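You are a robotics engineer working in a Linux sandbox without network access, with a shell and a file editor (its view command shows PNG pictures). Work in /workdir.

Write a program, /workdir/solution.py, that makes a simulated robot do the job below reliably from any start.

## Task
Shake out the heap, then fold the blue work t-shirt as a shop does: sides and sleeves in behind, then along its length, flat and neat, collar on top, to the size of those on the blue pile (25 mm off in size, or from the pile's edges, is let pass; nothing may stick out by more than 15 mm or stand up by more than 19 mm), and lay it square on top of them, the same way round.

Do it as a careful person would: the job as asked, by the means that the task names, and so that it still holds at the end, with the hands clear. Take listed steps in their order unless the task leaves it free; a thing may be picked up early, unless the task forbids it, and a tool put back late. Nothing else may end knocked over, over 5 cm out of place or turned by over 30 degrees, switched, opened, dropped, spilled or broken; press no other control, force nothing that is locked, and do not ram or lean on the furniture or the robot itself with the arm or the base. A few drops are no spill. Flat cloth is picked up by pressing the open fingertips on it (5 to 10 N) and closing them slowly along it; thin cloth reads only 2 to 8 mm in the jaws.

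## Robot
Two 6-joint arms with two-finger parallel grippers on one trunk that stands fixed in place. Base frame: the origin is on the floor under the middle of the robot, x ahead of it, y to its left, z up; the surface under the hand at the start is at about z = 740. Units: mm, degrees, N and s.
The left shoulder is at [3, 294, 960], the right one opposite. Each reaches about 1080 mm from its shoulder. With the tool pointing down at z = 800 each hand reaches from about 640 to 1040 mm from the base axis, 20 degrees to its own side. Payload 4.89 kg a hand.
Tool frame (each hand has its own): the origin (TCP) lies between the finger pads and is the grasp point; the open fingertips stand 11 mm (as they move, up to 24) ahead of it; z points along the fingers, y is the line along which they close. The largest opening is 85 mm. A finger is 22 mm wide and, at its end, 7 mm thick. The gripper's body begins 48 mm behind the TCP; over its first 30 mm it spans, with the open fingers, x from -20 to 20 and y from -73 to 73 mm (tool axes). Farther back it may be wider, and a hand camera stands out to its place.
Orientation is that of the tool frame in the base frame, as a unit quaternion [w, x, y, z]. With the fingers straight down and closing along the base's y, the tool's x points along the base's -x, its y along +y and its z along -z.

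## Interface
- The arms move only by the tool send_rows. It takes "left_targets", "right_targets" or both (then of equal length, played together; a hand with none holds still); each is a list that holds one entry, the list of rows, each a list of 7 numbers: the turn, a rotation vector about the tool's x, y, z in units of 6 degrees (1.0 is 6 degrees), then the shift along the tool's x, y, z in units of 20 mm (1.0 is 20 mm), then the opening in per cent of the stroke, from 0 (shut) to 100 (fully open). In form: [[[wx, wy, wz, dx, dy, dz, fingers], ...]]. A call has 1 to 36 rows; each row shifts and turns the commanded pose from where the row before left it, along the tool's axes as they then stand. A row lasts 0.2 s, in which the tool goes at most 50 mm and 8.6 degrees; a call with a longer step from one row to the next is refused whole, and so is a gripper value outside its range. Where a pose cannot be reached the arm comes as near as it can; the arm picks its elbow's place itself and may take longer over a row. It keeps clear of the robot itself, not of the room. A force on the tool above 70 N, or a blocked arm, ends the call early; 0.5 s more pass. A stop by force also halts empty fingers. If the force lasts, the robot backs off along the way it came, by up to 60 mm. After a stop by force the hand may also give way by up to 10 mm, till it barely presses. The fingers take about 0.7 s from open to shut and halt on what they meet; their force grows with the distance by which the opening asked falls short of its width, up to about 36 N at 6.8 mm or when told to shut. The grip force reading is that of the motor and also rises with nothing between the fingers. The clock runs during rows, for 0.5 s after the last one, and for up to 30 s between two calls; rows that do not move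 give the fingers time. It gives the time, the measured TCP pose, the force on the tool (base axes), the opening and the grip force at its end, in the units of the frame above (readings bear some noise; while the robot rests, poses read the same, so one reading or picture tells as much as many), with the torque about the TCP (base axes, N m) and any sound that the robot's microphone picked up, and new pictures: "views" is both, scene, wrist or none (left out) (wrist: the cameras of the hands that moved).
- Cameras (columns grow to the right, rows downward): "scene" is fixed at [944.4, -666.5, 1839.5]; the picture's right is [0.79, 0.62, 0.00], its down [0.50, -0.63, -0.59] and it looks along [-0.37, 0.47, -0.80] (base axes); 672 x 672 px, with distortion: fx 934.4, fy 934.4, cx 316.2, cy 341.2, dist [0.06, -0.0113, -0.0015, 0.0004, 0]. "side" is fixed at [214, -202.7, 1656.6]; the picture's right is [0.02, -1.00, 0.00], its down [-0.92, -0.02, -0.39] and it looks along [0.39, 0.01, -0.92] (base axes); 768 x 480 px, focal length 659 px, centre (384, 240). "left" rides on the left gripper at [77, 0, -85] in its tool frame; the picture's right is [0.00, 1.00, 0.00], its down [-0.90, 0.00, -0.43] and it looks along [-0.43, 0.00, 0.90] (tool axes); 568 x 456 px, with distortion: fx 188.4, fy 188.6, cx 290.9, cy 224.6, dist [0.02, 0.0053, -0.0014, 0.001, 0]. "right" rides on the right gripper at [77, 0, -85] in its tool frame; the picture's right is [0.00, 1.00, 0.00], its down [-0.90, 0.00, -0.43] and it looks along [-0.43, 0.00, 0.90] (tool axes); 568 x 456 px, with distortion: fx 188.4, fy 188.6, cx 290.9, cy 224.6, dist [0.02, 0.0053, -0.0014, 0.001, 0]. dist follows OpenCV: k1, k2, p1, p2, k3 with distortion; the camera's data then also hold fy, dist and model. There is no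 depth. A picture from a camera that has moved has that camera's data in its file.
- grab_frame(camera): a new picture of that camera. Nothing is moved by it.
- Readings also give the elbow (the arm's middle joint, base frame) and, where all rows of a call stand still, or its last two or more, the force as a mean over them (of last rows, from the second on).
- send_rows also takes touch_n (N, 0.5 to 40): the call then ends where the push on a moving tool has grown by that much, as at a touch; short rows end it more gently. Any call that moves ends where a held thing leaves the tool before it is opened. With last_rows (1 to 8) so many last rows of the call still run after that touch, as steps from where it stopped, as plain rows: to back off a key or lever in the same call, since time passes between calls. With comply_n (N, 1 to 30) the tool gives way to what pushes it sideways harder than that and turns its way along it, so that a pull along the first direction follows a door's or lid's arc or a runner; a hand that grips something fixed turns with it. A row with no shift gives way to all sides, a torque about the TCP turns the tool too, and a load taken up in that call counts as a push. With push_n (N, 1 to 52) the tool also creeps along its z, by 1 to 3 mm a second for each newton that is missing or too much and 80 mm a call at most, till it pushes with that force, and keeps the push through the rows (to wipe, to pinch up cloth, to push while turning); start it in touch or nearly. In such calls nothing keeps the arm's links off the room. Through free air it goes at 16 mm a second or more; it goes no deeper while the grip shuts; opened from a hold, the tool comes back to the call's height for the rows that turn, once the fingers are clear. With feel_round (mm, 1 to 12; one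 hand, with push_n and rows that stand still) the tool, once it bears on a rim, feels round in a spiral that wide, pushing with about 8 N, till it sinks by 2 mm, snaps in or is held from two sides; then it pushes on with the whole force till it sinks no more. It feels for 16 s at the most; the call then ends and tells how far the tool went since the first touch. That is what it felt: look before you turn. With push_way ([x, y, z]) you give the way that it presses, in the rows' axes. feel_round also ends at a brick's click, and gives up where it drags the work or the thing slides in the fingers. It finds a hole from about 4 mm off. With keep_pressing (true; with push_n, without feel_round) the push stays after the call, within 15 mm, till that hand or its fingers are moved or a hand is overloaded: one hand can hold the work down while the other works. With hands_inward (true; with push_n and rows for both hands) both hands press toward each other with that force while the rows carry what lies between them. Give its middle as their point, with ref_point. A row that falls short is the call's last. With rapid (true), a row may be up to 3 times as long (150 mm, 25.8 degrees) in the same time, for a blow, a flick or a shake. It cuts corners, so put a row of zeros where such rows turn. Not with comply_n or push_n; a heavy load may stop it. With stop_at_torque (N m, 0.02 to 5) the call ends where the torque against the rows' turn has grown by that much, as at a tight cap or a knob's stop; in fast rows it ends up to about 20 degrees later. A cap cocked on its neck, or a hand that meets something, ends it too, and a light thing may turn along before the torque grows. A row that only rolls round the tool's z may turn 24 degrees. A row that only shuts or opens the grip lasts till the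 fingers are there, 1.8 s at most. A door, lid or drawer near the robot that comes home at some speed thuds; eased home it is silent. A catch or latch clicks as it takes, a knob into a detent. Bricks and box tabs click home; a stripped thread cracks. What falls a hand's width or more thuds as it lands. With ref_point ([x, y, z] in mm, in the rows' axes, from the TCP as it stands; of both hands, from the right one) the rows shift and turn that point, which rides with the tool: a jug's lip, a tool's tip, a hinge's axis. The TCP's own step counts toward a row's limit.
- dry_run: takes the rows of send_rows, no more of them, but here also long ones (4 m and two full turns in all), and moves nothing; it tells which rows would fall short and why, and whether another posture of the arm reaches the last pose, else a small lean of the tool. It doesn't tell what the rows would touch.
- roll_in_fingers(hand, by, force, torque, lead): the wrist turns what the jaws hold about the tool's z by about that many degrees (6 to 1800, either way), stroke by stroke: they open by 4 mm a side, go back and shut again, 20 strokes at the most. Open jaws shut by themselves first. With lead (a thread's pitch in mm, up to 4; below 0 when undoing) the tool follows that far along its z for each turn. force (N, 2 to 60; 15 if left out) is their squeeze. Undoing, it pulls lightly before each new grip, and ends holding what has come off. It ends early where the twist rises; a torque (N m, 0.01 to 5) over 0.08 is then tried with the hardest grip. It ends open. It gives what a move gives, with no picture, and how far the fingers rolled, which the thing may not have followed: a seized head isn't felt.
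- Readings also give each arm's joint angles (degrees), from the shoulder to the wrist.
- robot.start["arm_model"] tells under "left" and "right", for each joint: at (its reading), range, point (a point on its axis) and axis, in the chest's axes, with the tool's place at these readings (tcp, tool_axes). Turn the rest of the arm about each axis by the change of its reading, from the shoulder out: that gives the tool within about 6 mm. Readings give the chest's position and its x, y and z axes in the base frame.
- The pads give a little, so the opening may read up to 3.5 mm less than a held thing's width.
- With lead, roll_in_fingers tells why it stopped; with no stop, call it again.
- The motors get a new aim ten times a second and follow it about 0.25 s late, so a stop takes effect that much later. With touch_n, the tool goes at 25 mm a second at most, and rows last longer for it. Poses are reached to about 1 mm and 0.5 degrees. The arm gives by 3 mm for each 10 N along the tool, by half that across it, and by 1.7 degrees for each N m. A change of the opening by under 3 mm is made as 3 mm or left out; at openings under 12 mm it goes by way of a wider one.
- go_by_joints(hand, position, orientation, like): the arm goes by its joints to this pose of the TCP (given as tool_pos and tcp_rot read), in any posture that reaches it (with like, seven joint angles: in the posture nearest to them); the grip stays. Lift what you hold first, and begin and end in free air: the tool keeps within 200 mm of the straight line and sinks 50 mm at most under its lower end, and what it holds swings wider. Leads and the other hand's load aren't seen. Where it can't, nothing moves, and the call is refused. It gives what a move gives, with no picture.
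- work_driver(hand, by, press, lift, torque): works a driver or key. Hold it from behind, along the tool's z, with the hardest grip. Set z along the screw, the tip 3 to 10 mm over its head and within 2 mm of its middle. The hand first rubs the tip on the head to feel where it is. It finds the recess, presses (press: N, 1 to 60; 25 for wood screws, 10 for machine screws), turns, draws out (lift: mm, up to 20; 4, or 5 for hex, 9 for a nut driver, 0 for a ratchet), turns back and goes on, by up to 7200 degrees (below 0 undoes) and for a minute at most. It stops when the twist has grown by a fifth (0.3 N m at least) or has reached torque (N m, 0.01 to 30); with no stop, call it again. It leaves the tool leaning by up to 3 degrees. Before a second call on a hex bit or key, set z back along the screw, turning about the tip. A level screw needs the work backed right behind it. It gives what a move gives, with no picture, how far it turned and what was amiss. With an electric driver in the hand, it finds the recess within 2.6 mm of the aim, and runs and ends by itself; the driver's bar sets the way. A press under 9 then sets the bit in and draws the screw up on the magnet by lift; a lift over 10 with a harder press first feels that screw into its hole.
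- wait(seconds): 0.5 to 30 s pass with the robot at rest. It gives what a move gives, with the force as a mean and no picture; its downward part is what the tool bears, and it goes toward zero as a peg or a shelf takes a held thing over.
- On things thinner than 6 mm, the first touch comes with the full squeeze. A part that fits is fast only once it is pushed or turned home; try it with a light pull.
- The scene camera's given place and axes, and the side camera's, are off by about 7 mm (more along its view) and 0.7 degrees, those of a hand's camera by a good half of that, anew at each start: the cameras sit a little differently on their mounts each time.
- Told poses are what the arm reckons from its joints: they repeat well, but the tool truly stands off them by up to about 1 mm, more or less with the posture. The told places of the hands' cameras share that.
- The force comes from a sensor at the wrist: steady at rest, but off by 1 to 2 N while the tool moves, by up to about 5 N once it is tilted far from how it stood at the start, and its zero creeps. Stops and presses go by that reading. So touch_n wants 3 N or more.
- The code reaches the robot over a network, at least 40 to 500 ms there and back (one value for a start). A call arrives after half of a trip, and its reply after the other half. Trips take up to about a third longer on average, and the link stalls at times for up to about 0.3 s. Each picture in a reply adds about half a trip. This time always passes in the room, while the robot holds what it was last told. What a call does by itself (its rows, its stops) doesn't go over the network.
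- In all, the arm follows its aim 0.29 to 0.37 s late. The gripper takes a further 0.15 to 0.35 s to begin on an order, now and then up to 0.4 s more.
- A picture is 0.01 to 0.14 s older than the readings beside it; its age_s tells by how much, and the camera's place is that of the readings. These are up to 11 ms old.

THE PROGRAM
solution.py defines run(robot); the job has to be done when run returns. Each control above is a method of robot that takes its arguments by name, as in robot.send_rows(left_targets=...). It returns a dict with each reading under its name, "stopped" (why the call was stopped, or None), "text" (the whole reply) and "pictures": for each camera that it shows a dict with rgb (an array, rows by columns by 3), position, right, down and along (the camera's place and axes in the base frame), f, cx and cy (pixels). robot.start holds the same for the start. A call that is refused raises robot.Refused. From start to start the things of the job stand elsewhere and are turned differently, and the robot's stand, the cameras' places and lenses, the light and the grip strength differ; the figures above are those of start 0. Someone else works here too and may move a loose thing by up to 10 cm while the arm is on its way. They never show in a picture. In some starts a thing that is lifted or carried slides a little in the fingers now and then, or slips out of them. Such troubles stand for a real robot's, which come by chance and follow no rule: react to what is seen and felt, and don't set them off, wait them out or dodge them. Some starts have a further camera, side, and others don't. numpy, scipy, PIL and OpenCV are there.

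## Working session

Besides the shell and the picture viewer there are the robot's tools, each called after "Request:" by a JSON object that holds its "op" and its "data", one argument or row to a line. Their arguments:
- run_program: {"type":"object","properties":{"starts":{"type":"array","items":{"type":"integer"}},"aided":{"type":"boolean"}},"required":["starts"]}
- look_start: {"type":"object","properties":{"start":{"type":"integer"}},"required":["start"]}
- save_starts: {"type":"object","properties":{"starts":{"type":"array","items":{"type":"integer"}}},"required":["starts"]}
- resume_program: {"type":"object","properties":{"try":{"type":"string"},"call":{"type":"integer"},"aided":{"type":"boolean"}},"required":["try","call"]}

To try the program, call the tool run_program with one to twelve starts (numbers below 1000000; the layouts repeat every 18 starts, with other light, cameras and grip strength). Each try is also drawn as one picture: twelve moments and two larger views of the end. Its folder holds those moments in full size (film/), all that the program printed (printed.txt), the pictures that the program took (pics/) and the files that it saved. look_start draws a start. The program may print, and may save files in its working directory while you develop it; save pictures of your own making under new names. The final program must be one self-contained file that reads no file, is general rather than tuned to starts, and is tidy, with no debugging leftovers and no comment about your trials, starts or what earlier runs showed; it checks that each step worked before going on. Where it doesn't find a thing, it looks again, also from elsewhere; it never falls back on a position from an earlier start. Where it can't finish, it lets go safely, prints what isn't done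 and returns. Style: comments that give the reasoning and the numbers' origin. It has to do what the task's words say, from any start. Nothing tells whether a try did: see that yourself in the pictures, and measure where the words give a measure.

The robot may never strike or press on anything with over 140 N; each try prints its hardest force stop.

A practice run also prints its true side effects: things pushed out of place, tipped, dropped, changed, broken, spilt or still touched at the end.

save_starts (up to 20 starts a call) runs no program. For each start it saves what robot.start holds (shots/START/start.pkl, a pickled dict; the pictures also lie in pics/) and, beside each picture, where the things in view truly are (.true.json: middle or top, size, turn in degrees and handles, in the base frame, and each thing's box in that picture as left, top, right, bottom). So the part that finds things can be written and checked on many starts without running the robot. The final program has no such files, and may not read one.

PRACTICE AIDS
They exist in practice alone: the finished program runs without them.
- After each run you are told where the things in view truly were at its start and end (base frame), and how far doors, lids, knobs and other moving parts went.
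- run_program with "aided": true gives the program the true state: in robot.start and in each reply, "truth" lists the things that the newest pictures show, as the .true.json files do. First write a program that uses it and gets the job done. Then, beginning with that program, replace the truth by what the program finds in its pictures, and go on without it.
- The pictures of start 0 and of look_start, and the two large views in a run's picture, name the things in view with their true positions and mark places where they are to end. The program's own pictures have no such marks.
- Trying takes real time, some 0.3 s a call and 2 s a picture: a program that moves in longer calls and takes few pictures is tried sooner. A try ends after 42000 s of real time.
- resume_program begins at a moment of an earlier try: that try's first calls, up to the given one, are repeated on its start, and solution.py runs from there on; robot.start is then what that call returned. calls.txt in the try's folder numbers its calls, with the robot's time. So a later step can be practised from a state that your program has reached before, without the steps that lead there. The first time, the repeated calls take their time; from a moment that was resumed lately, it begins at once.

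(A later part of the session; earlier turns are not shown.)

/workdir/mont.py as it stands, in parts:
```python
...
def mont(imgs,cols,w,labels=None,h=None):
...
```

View /workdir/v/side.png

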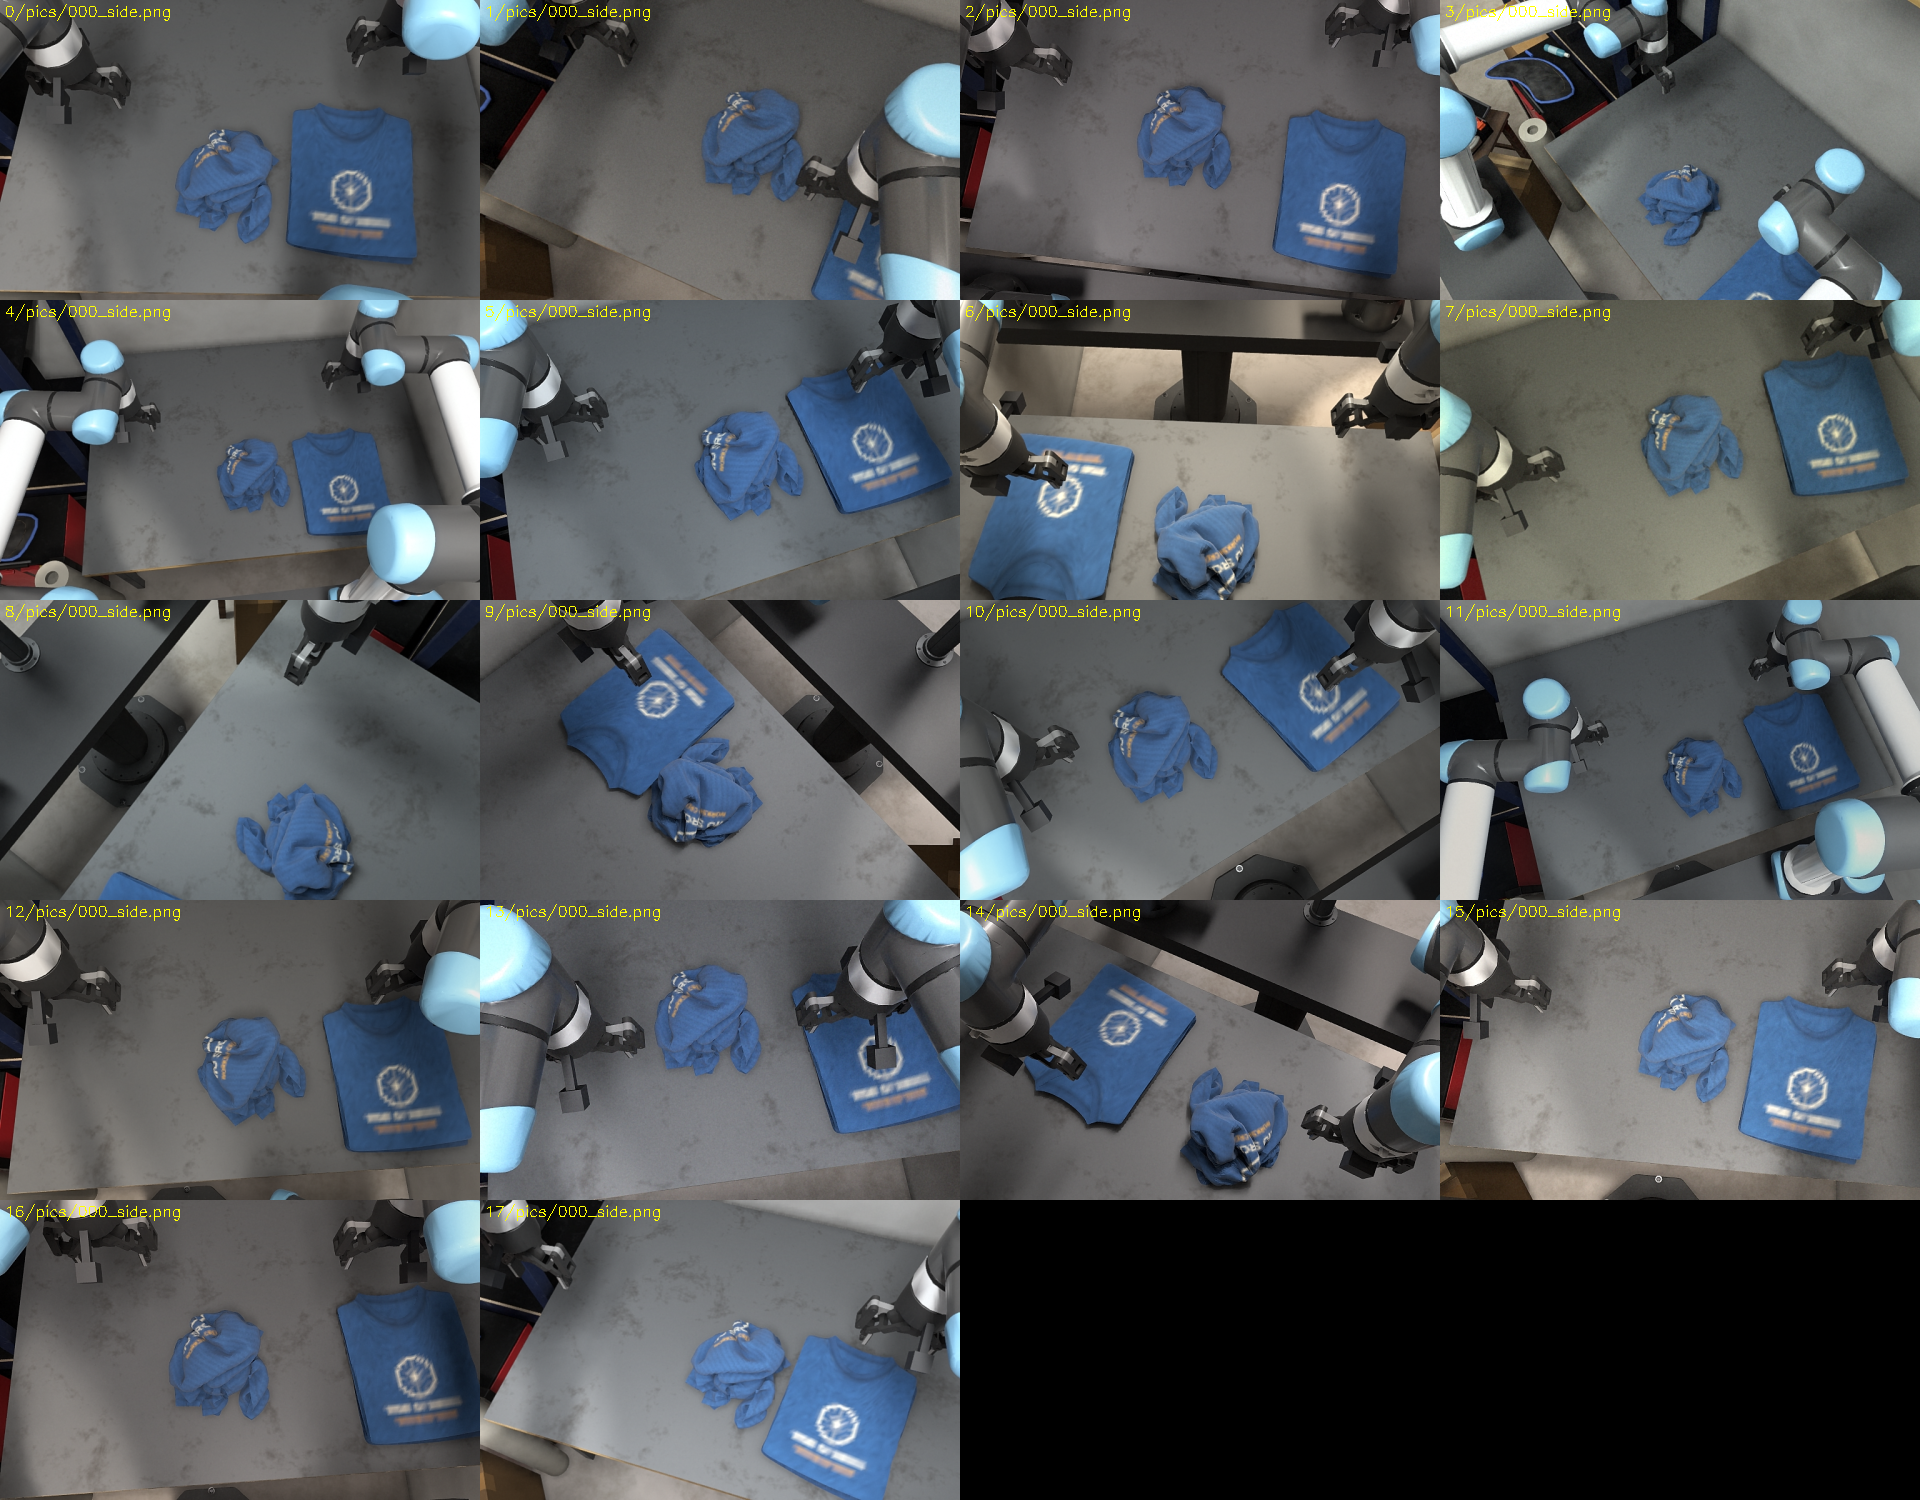

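View /workdir/v/scene.png

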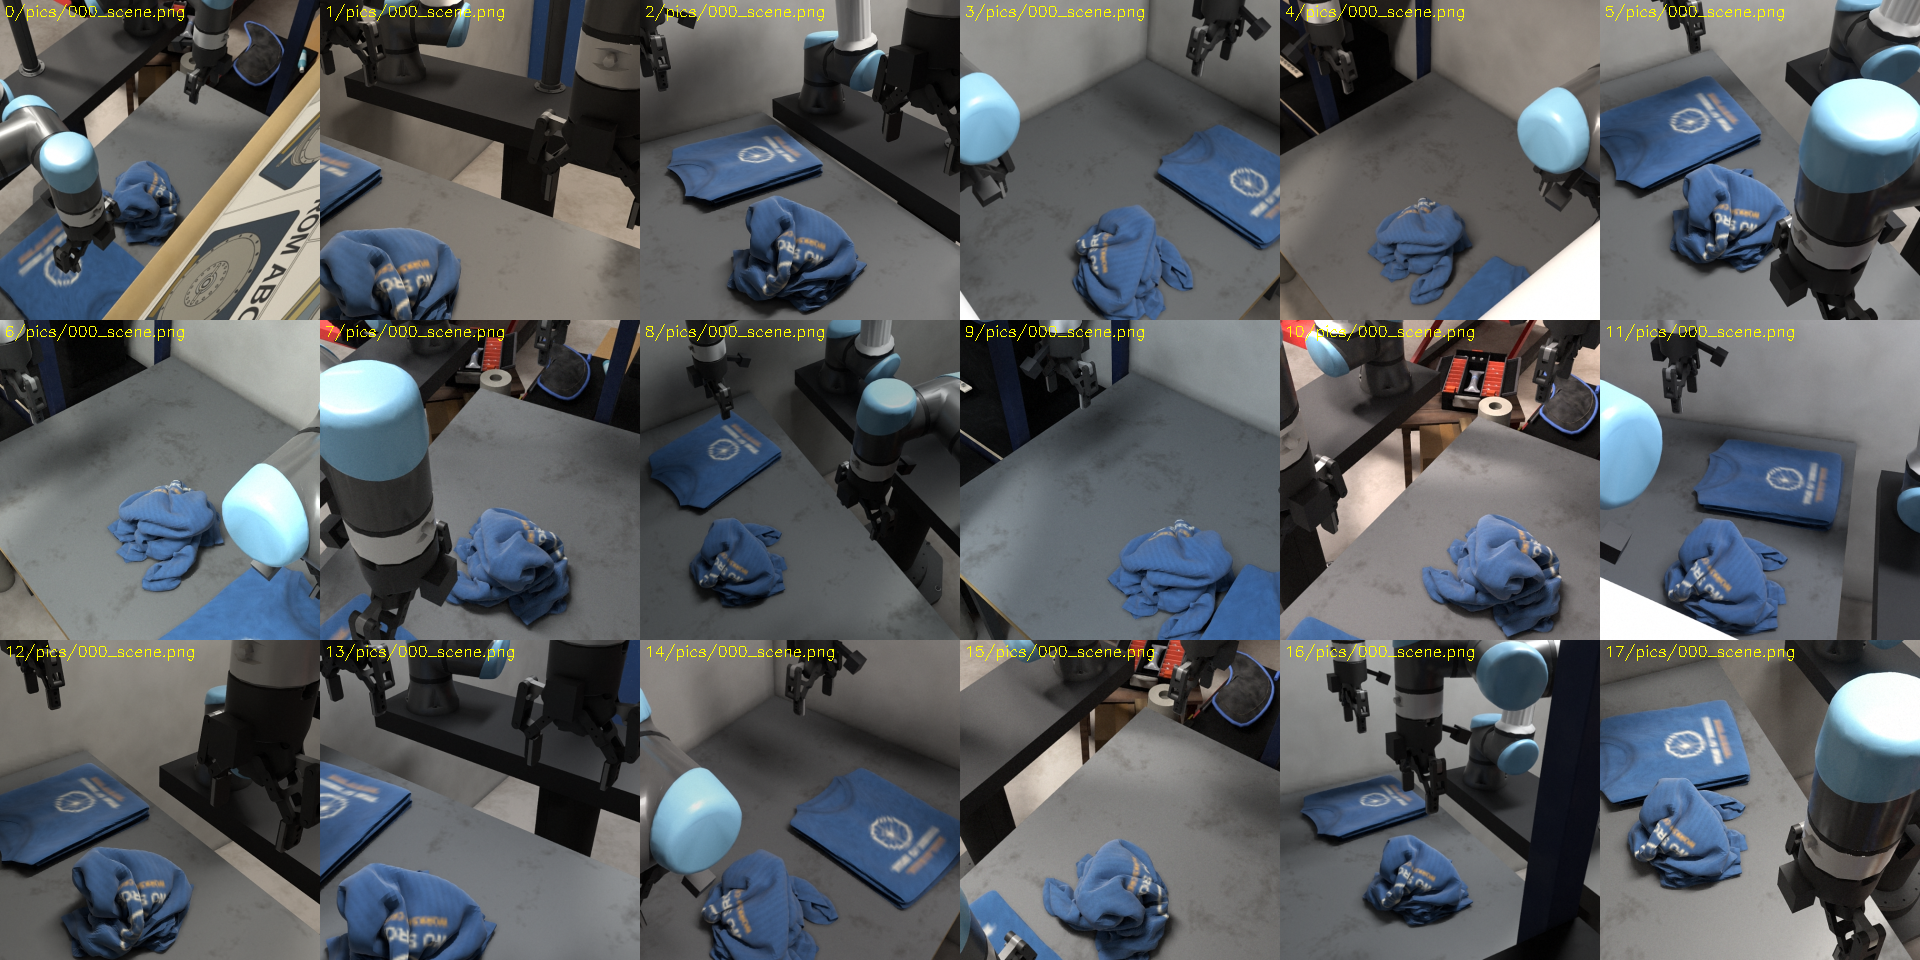

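```bash
cd /workdir; python3 -c "import mujoco;print(mujoco.__version__)"; cat > geo.py <<'E'
import numpy as np,cv2,pickle,json
def project(p,P):
    P=np.asarray(P,float)-np.asarray(p['position'])
    z=P@np.asarray(p['along']); zz=np.maximum(z,1e-3)
    x=P@np.asarray(p['right'])/zz; y=P@np.asarray(p['down'])/zz
    d=p.get('dist')
    r2=x*x+y*y
    if d is not None:
        k1,k2,p1,p2,k3=d; r2c=np.minimum(r2,6)
        s=1+k1*r2c+k2*r2c**2+k3*r2c**3
        x,y=x*s+2*p1*x*y+p2*(r2c+2*x*x),y*s+p1*(r2c+2*y*y)+2*p2*x*y
    u=p['f']*x+p['cx']; v=p.get('fy',p['f'])*y+p['cy']
    bad=(z<=1)|(r2>6)
    return np.where(bad,-1e4,u),np.where(bad,-1e4,v)
def ortho(p,z=740,x0=0,x1=1300,y0=-900,y1=800,s=2):
    xs=np.arange(x1,x0,-s); ys=np.arange(y1,y0,-s)
    X,Y=np.meshgrid(xs,ys,indexing='ij')
    u,v=project(p,np.stack([X,Y,np.full_like(X,z)],-1))
    return cv2.remap(p['rgb'],u.astype('f4'),v.astype('f4'),cv2.INTER_LINEAR)
def grid(im,x0=0,x1=1300,y0=-900,y1=800,s=2,step=100):
    im=np.ascontiguousarray(im)
    for x in range(int(np.ceil(x0/step))*step,x1+1,step):
        r=int((x1-x)/s); cv2.putText(im,str(x),(0,r),0,0.4,(255,255,0),1)
        for y in range(int(np.ceil(y0/step))*step,y1+1,step):
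            cv2.circle(im,(int((y1-y)/s),r),1,(255,255,0),-1)
    for y in range(int(np.ceil(y0/step))*step,y1+1,step):
        cv2.putText(im,str(y),(int((y1-y)/s)-10,10),0,0.35,(255,255,0),1)
    return im
def load(f):
    p=json.load(open(f[:-4]+'.json')); p['rgb']=cv2.imread(f)[...,::-1].copy(); return p
E
python3 -c "
from geo import *; from mont import mont
ims=[];L=[]
for i in [0,4,11]:
    s=pickle.load(open(f'shots/{i}/start.pkl','rb'))
    for c in ['left','right','side']:
        ims.append(grid(ortho(s['pictures'][c]))[...,::-1]);L.append(f'      {i} {c}')
cv2.imwrite('v/o.png',mont(ims,3,660,L))
"
```

```text
3.10.0
```

View /workdir/v/o.png

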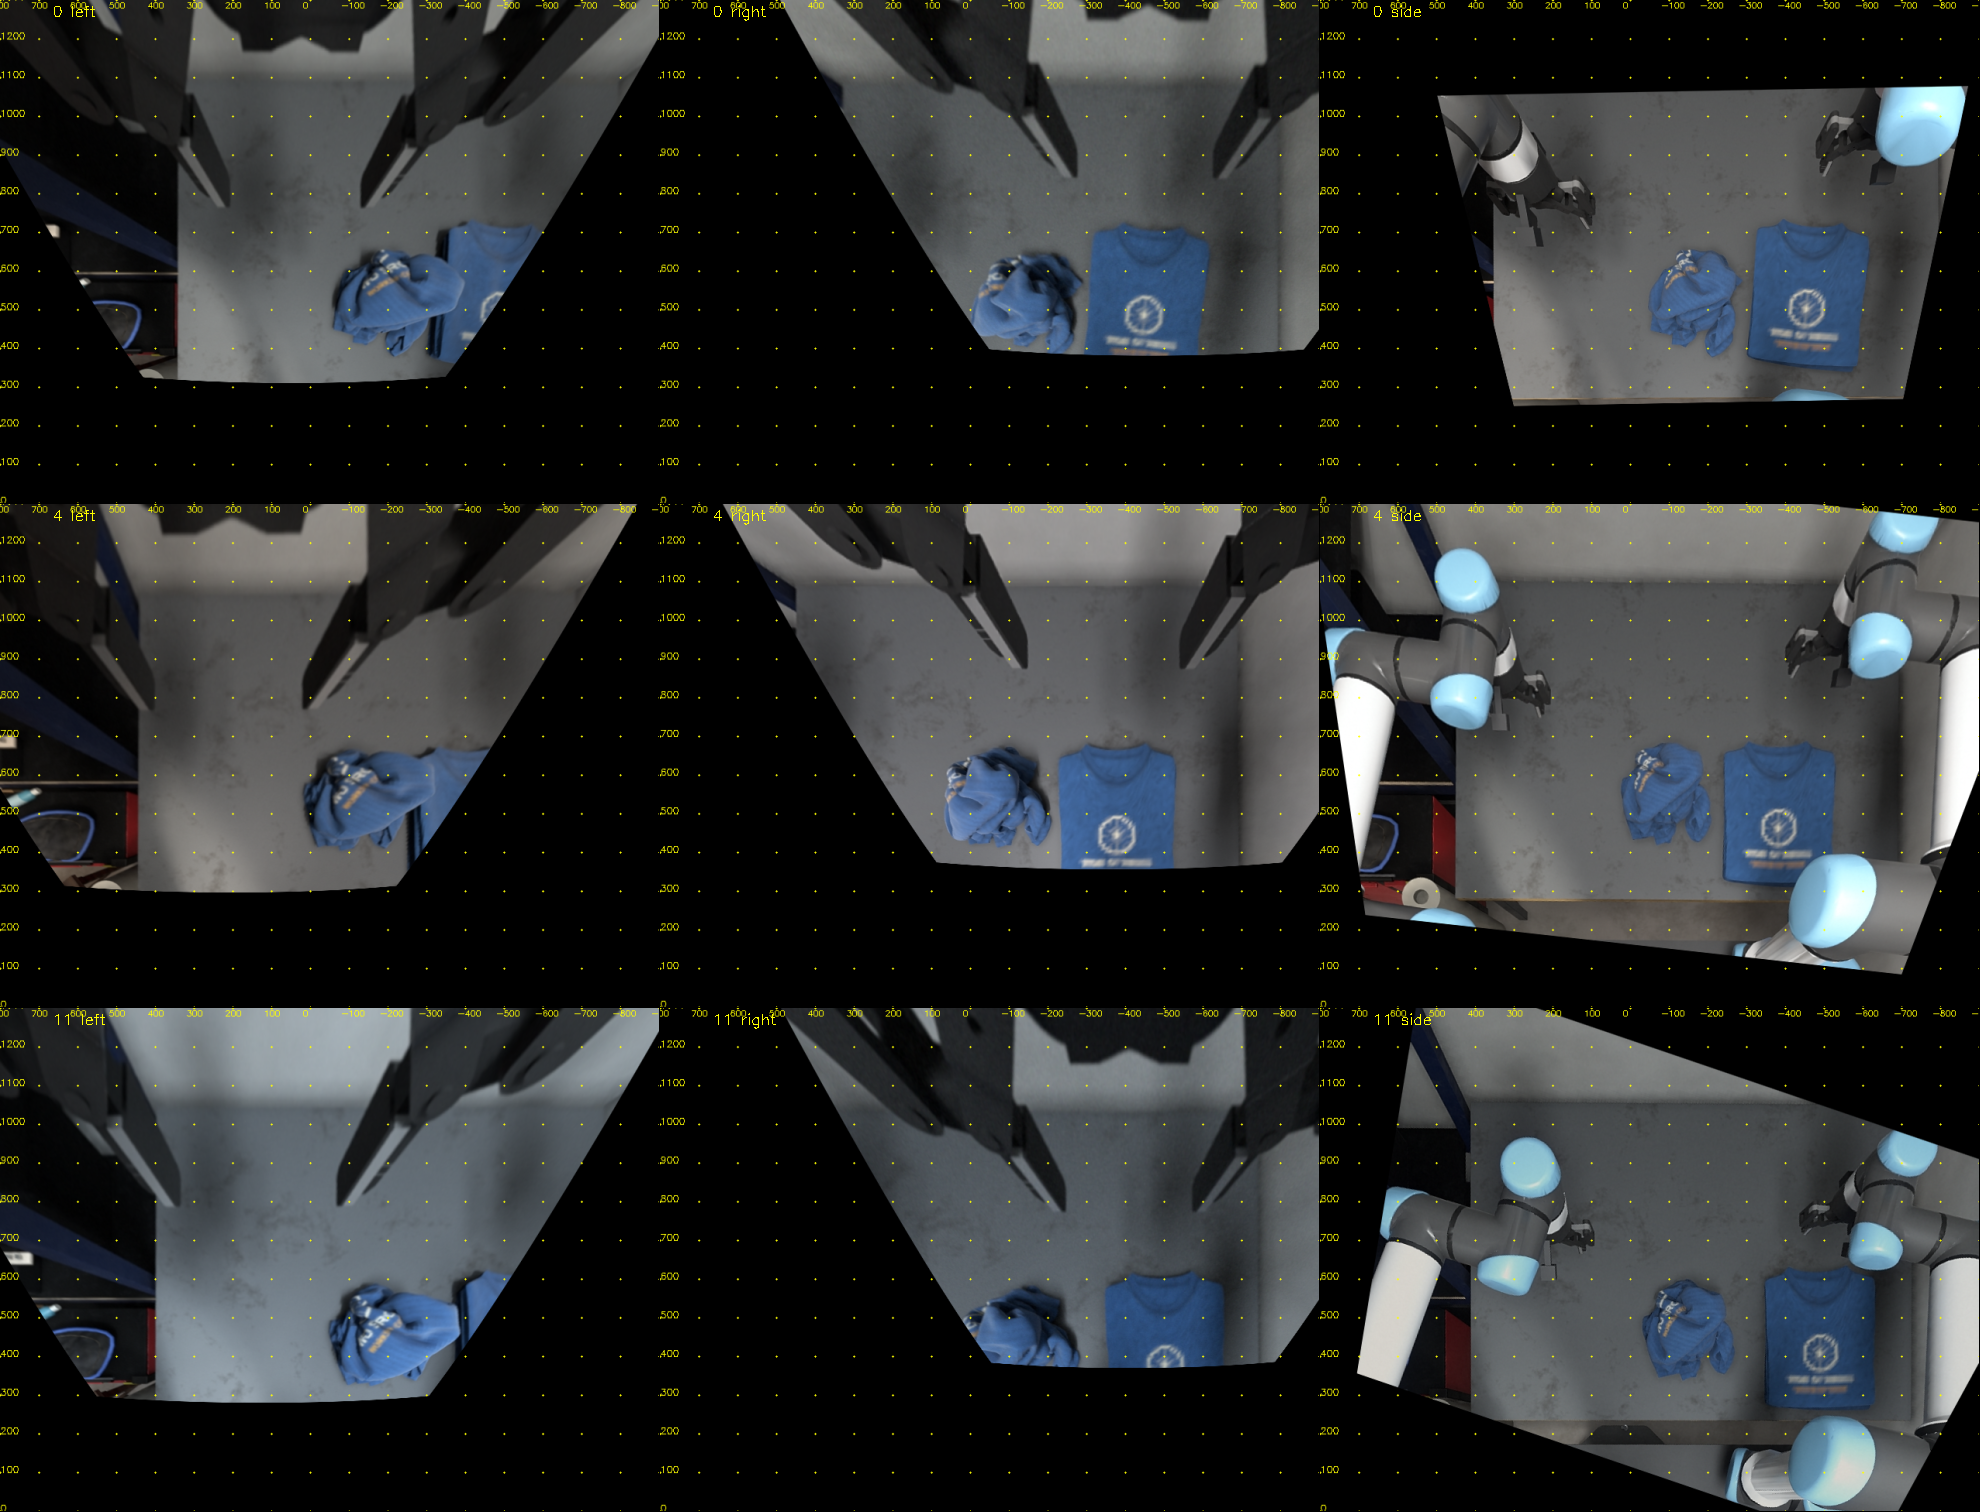

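Request:
{"op": "look_start", "data": {
  "start": 4
}}

```text
clock: 0.0
left_tool_pos: [561.2, 219.1, 1085.9]
left_tcp_rot: [0.001, 0.0, 1.0, -0.001]
left_force: [0.0, 0.0, 0.0]
left_torque: [0.0, 0.0, 0.0]
left_gripper_width: 85.2
left_grasp_force: 0.1
left_joint angles: [7.4, 4.7, 0.0, 93.5, 98.2, 90.0, 7.4]
left_elbow: [92.9, 408.8, 1384.2]
right_tool_pos: [629.2, -344.4, 1102.5]
right_tcp_rot: [0.0, 0.0, 1.0, 0.0]
right_force: [0.0, 0.0, 0.0]
right_torque: [0.0, 0.0, 0.0]
right_gripper_width: 85.2
right_grasp_force: 0.0
right_joint angles: [-5.9, 9.2, 0.0, 85.9, 95.1, 90.0, -5.9]
right_elbow: [128.1, -420.0, 1380.1]
chest position: [0.0, -0.1, 959.9]
chest axes: [[1.0, -0.0002, 0.0], [0.0002, 1.0, 0.0], [0.0, 0.0, 1.0]]
pictures: runs/002_start4/pics/000_scene.png, runs/002_start4/pics/000_right.png, runs/002_start4/pics/000_left.png, runs/002_start4/pics/000_side.png
```

```bash
cd /workdir; cat > solution.py <<'E'
import time, os
import numpy as np
from scipy.spatial.transform import Rotation as Rot
H=('left','right')
def quat2R(q): return Rot.from_quat([q[1],q[2],q[3],q[0]]).as_matrix()
DOWN=np.diag([-1.,1,-1])
def ori(yaw=0,pitch=0,roll=0):
    return Rot.from_euler('ZYZ',[yaw,-pitch,roll],degrees=True).as_matrix()@DOWN
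class Arms:
    def __init__(s,robot):
        s.robot=robot; s.r=robot.start; s.grip={h:100 for h in H}
    def pos(s,h): return np.array(s.r[h+'_tool_pos'],float)
    def R(s,h): return quat2R(s.r[h+'_tcp_rot'])
    def go(s,step=45,views=None,hold=0,**kw):
        tg={h:kw.pop(h) for h in H if h in kw}
        n=1
        for h,(p,R,g) in tg.items():
            n=max(n,np.linalg.norm(p-s.pos(h))/step,np.degrees(Rot.from_matrix(s.R(h).T@R).magnitude())/8)
        n=int(np.ceil(n)); a={}
        for h,(p,R,g) in tg.items():
            w=Rot.from_matrix(s.R(h).T@R).as_rotvec()/n; d=(np.array(p)-s.pos(h))/n; Rk=s.R(h); rows=[]
            for k in range(n):
                rows.append([*(np.degrees(w)/6),*(Rk.T@d/20),g]); Rk=Rk@Rot.from_rotvec(w).as_matrix()
            rows+=[[0]*6+[g]]*hold
            a[h+'_targets']=[[[float(x) for x in r] for r in rows]]
        if views: a['views']=views
        t=time.time(); s.r=s.robot.send_rows(**a,**kw)
        print('--',n,'rows, real',round(time.time()-t,1),'clock',s.r['clock'],s.r['stopped'])
        for h in tg: print('  ',h,'want',np.round(tg[h][0]),'is',s.pos(h),'rot err',round(np.degrees(Rot.from_matrix(s.R(h).T@tg[h][1]).magnitude()),1),'F',s.r[h+'_force'],'w',s.r[h+'_gripper_width'],s.r[h+'_grasp_force'],s.r[h+'_joint angles'])
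        return s.r
def run(robot):
    print(os.getcwd(), os.path.exists('/workdir/geo.py'))
    A=Arms(robot); V=np.array
    t=[o for o in robot.start['truth'] if o['name']=='blue work t-shirt'][0]; print(t)
    c=V(t['centre'])
    r=A.go(left=(V([c[0],c[1],1000]),ori(),100),right=(V([600,-420,1200]),ori(70,60),100),views='both'); print(r['text'])
    r=A.go(left=(V([c[0],c[1],810]),ori(),100),views='both')
    r=A.go(left=(V([c[0],c[1],810]),ori(),0),hold=4)
    r=A.go(left=(V([c[0],c[1]+100,1380]),ori(),0),views='both',hold=3); print(r['text'],r.get('truth'))
    robot.grab_frame(camera='right')
    r=A.go(left=(V([c[0],c[1]+100,1600]),ori(-45,90),0),views='both',hold=3); print(r['text'],r.get('truth'))
    robot.grab_frame(camera='right')
E
```

```text
(no output)
```

Request:
{"op": "run_program", "data": {
  "starts": [4],
  "aided": true
}}

```text
start 4: the program ran to its end; ended at 17 s after 7 calls; force stops 0; side effects: work tee is still touched; picture: runs/003_start4/film.png
truly, at the start (base frame, mm): blue work t-shirt middle [540.0, -84.0, 780.0], its own corners (two of the hem, then the upper outer ends) [[421.0, -80.0, 742.0], [550.0, -64.0, 741.0], [442.0, -194.0, 741.0], [463.0, -18.0, 741.0]], the middle of its top edge [674.0, -103.0, 745.0], 13% lying open; folded blue work t-shirt middle [496.0, -375.0, 769.0], turned -90.0 degrees; folded blue work t-shirt middle [502.0, -384.0, 749.0], turned -93.0 degrees
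truly, at the end (base frame, mm): blue work t-shirt middle [583.0, -16.0, 1504.0], its own corners (two of the hem, then the upper outer ends) [[603.0, -7.0, 1372.0], [601.0, -30.0, 1520.0], [572.0, -119.0, 1383.0], [630.0, 81.0, 1279.0]], the middle of its top edge [669.0, 12.0, 1388.0], 9% lying open; folded blue work t-shirt middle [496.0, -375.0, 769.0], turned -90.0 degrees
.8, 1190.4]
right_tcp_rot: [0.377, -0.461, 0.76, 0.262]
right_force: [-0.1, -1.9, -0.4]
right_torque: [0.2, -0.01, 0.02]
right_gripper_width: 85.2
right_grasp_force: 0.1
right_joint angles: [-34.9, -2.6, 0.0, 96.8, 79.2, 36.7, -104.9]
right_elbow: [48.0, -402.8, 1385.0]
left joints allow a turn about the tool's z of: [200.0, -140.0]
chest position: [0.1, -0.1, 959.9]
chest axes: [[1.0, 0.0, -0.0001], [0.0, 1.0, 0.0], [0.0001, 0.0, 1.0]]
stops so far: 1 [{'name': 'blue work t-shirt', 'centre': [539.0, 22.0, 1226.0], 'corners': [[623.0, 81.0, 1092.0], [522.0, 127.0, 1065.0], [402.0, -8.0, 1157.0], [570.0, -63.0, 1311.0]], 'top_z': 1381.0, 'own_corners': [[460.0, -1.0, 1139.0], [551.0, 31.0, 1226.0], [598.0, -28.0, 1046.0], [447.0, 51.0, 1027.0]], 'lies_open': 0.09, 'neck': [563.0, 104.0, 1088.0]}, {'name': 'folded blue work t-shirt', 'centre': [496.0, -375.0, 769.0], 'size': [286.0, 372.0, 20.0], 'yaw': -90.0, 'tilt': 0, 'foot_top_z': [760.0, 779.0]}]
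-- 13 rows, real 71.2 clock 16.7 None
   left want [ 540.   16. 1600.] is [ 539.3   15.5 1600.1] rot err 0.2 F [3.7, 2.5, 1.2] w 7.2 29.2 [16.8, -1.6, 0.0, 74.5, 162.8, 61.7, -0.1]
clock: 16.7
left_tool_pos: [539.3, 15.5, 1600.1]
left_tcp_rot: [0.653, 0.272, 0.653, -0.271]
left_force: [3.7, 2.5, 1.2]
left_mean force: [3.63, 2.6, 1.7]
left_torque: [0.2, 0.32, -0.49]
left_gripper_width: 7.2
left_grasp_force: 29.2
left_joint angles: [16.8, -1.6, 0.0, 74.5, 162.8, 61.7, -0.1]
left_elbow: [47.0, 416.9, 1385.0]
right_tool_pos: [601.2, -397.9, 1190.4]
right_tcp_rot: [0.378, -0.461, 0.759, 0.262]
right_force: [0.8, -1.7, -0.2]
right_mean force: [0.7, -1.75, -0.34]
right_torque: [0.14, 0.08, 0.09]
right_gripper_width: 85.2
right_grasp_force: 0.2
right_joint angles: [-34.9, -2.6, 0.0, 96.8, 79.2, 36.7, -104.9]
right_elbow: [48.0, -402.8, 1385.0]
left joints allow a turn about the tool's z of: [170.0, -170.0]
chest position: [0.0, -0.1, 959.9]
chest axes: [[1.0, 0.0, 0.0], [0.0, 1.0, 0.0], [0.0, 0.0, 1.0]]
stops so far: 1 [{'name': 'blue work t-shirt', 'centre': [583.0, -17.0, 1504.0], 'corners': [[676.0, 4.0, 1390.0], [606.0, 94.0, 1272.0], [489.0, -38.0, 1590.0], [600.0, -146.0, 1416.0]], 'top_z': 1649.0, 'own_corners': [[603.0, -7.0, 1372.0], [601.0, -30.0, 1520.0], [572.0, -119.0, 1384.0], [630.0, 82.0, 1279.0]], 'lies_open': 0.09, 'neck': [669.0, 11.0, 1388.0]}, {'name': 'folded blue work t-shirt', 'centre': [496.0, -375.0, 769.0], 'size': [286.0, 372.0, 20.0], 'yaw': -90.0, 'tilt': 0, 'foot_top_z': [760.0, 779.0]}]
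```

```bash
cd /workdir; ls runs/003_start4 runs/003_start4/*; cat runs/003_start4/calls.txt; grep -v "^left_\|^right_\|^chest" runs/003_start4/printed.txt | cut -c1-300
```

```text
runs/003_start4/calls.txt
runs/003_start4/film.png
runs/003_start4/printed.txt
runs/003_start4/solution.py

runs/003_start4:
calls.txt
film
film.png
pics
printed.txt
solution.py

runs/003_start4/film:
00_0s.png
01_0s.png
02_4s.png
03_4s.png
04_6s.png
05_6s.png
06_12s.png
07_12s.png
08_17s.png
09_17s.png
10_17s.png
11_17s.png

runs/003_start4/pics:
000_left.json
000_left.png
000_right.json
000_right.png
000_scene.json
000_scene.png
000_side.json
000_side.png
001_left.json
001_left.png
001_right.json
001_right.png
001_scene.json
001_scene.png
002_left.json
002_left.png
002_scene.json
002_scene.png
004_left.json
004_left.png
004_scene.json
004_scene.png
005_right.json
005_right.png
006_left.json
006_left.png
006_scene.json
006_scene.png
007_right.json
007_right.png
1 4.0 s send_rows
2 6.3 s send_rows
3 8.4 s send_rows
4 12.0 s send_rows
5 12.5 s grab_frame
6 16.7 s send_rows
7 17.2 s grab_frame
/workdir/runs/003_start4 True
{'name': 'blue work t-shirt', 'centre': [540.0, -84.0, 780.0], 'corners': [[671.0, -113.0, 742.0], [587.0, 14.0, 741.0], [426.0, -9.0, 754.0], [441.0, -194.0, 750.0]], 'top_z': 877.0, 'own_corners': [[421.0, -80.0, 742.0], [550.0, -64.0, 741.0], [442.0, -194.0, 741.0], [463.0, -18.0, 741.0]], 'lies_
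-- 12 rows, real 4.5 clock 4.0 stopped in row 12 (right hand): the arm was blocked (forearm on something outside); the commanded pose is now the measured one
   left want [ 540.  -84. 1000.] is [ 541.3  -56.2 1007.2] rot err 0.1 F [0.4, 0.1, 0.2] w 85.2 0.1 [33.3, 25.6, 0.0, 78.3, 103.8, 90.1, 33.3]
   right want [ 600 -420 1200] is [ 601.1 -398.1 1190.4] rot err 8.5 F [0.0, -2.3, -0.2] w 85.2 0.1 [-34.9, -2.6, 0.0, 96.7, 79.2, 36.7, -104.9]
clock: 4.0
left joints allow a turn about the tool's z of: [200.0, -140.0]
right joints allow a turn about the tool's z of: [280.0, -70.0]
the right forearm leant on something, up to 45 N
stops so far: 1
stopped in row 12 (right hand): the arm was blocked (forearm on something outside); the commanded pose is now the measured one
-- 5 rows, real 10.3 clock 6.3 None
   left want [540. -84. 810.] is [539.4 -83.8 810.6] rot err 0.2 F [0.0, 0.2, 1.6] w 85.2 0.2 [35.4, 39.4, 0.0, 87.6, 126.8, 90.1, 35.4]
-- 1 rows, real 31.5 clock 8.4 None
   left want [540. -84. 810.] is [540.  -84.6 810.3] rot err 0.0 F [0.3, 0.4, 1.6] w 26.4 3.0 [35.3, 39.5, 0.0, 87.5, 127.0, 90.0, 35.3]
-- 13 rows, real 63.2 clock 12.0 None
   left want [ 540.   16. 1380.] is [ 539.2   15.1 1355.4] rot err 0.5 F [-0.2, 0.3, -1.3] w 8.9 34.7 [27.7, 38.2, 0.0, 1.1, 39.6, 89.6, 27.8]
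clock: 12.0
left hand out of reach, approached as far as the arm can: row 13 (row 13: joint 3 at its end (1 is at the shoulder); short by 24.0 mm and 0.0 degrees)
left joints allow a turn about the tool's z of: [200.0, -140.0]
stops so far: 1 [{'name': 'blue work t-shirt', 'centre': [539.0, 22.0, 1226.0], 'corners': [[623.0, 81.0, 1092.0], [522.0, 127.0, 1065.0], [402.0, -8.0, 1157.0], [570.0, -63.0, 1311.0]], 'top_z': 1381.0, 'own_corners': [[460.0, -1.0, 1139.0], [551.0, 31.0, 1226.0], [598.0, -28.0, 1046.0], [447.0, 51
-- 13 rows, real 71.2 clock 16.7 None
   left want [ 540.   16. 1600.] is [ 539.3   15.5 1600.1] rot err 0.2 F [3.7, 2.5, 1.2] w 7.2 29.2 [16.8, -1.6, 0.0, 74.5, 162.8, 61.7, -0.1]
clock: 16.7
left joints allow a turn about the tool's z of: [170.0, -170.0]
stops so far: 1 [{'name': 'blue work t-shirt', 'centre': [583.0, -17.0, 1504.0], 'corners': [[676.0, 4.0, 1390.0], [606.0, 94.0, 1272.0], [489.0, -38.0, 1590.0], [600.0, -146.0, 1416.0]], 'top_z': 1649.0, 'own_corners': [[603.0, -7.0, 1372.0], [601.0, -30.0, 1520.0], [572.0, -119.0, 1384.0], [630.0,
```

View /workdir/runs/003_start4/film.png

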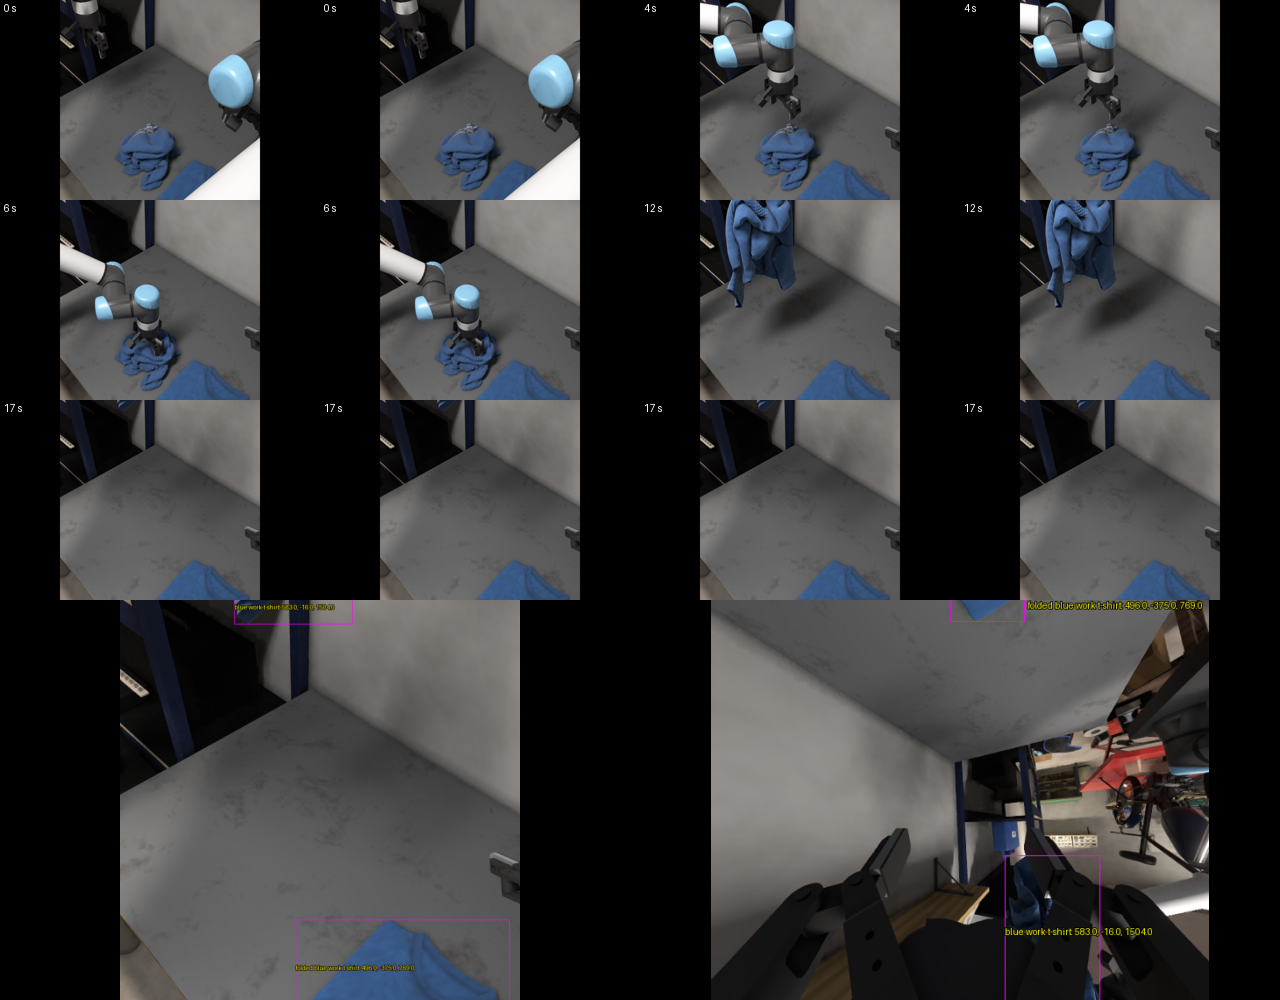

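```bash
cd /workdir; python3 -c "
from geo import *; from mont import mont
ims=[];L=[]
for i in range(18):
    s=pickle.load(open(f'shots/{i}/start.pkl','rb'))
    a=ortho(s['pictures']['left']); b=ortho(s['pictures']['right']); c=ortho(s['pictures']['side'])
    ym=int((800-(s['left_tool_pos'][1]+s['right_tool_pos'][1])/2)/2)
    o=a.copy(); o[:,ym:]=b[:,ym:]
    m=(o.sum(2)==0); o[m]=c[m]
    o=np.clip(o*(110/np.median(o[250:400,300:500])),0,255).astype('u1')
    ims.append(grid(o)[...,::-1]);L.append(f'      {i}')
cv2.imwrite('v/o1.png',mont(ims[:9],3,660,L[:9]))
cv2.imwrite('v/o2.png',mont(ims[9:],3,660,L[9:]))
"
```

```text
(no output)
```

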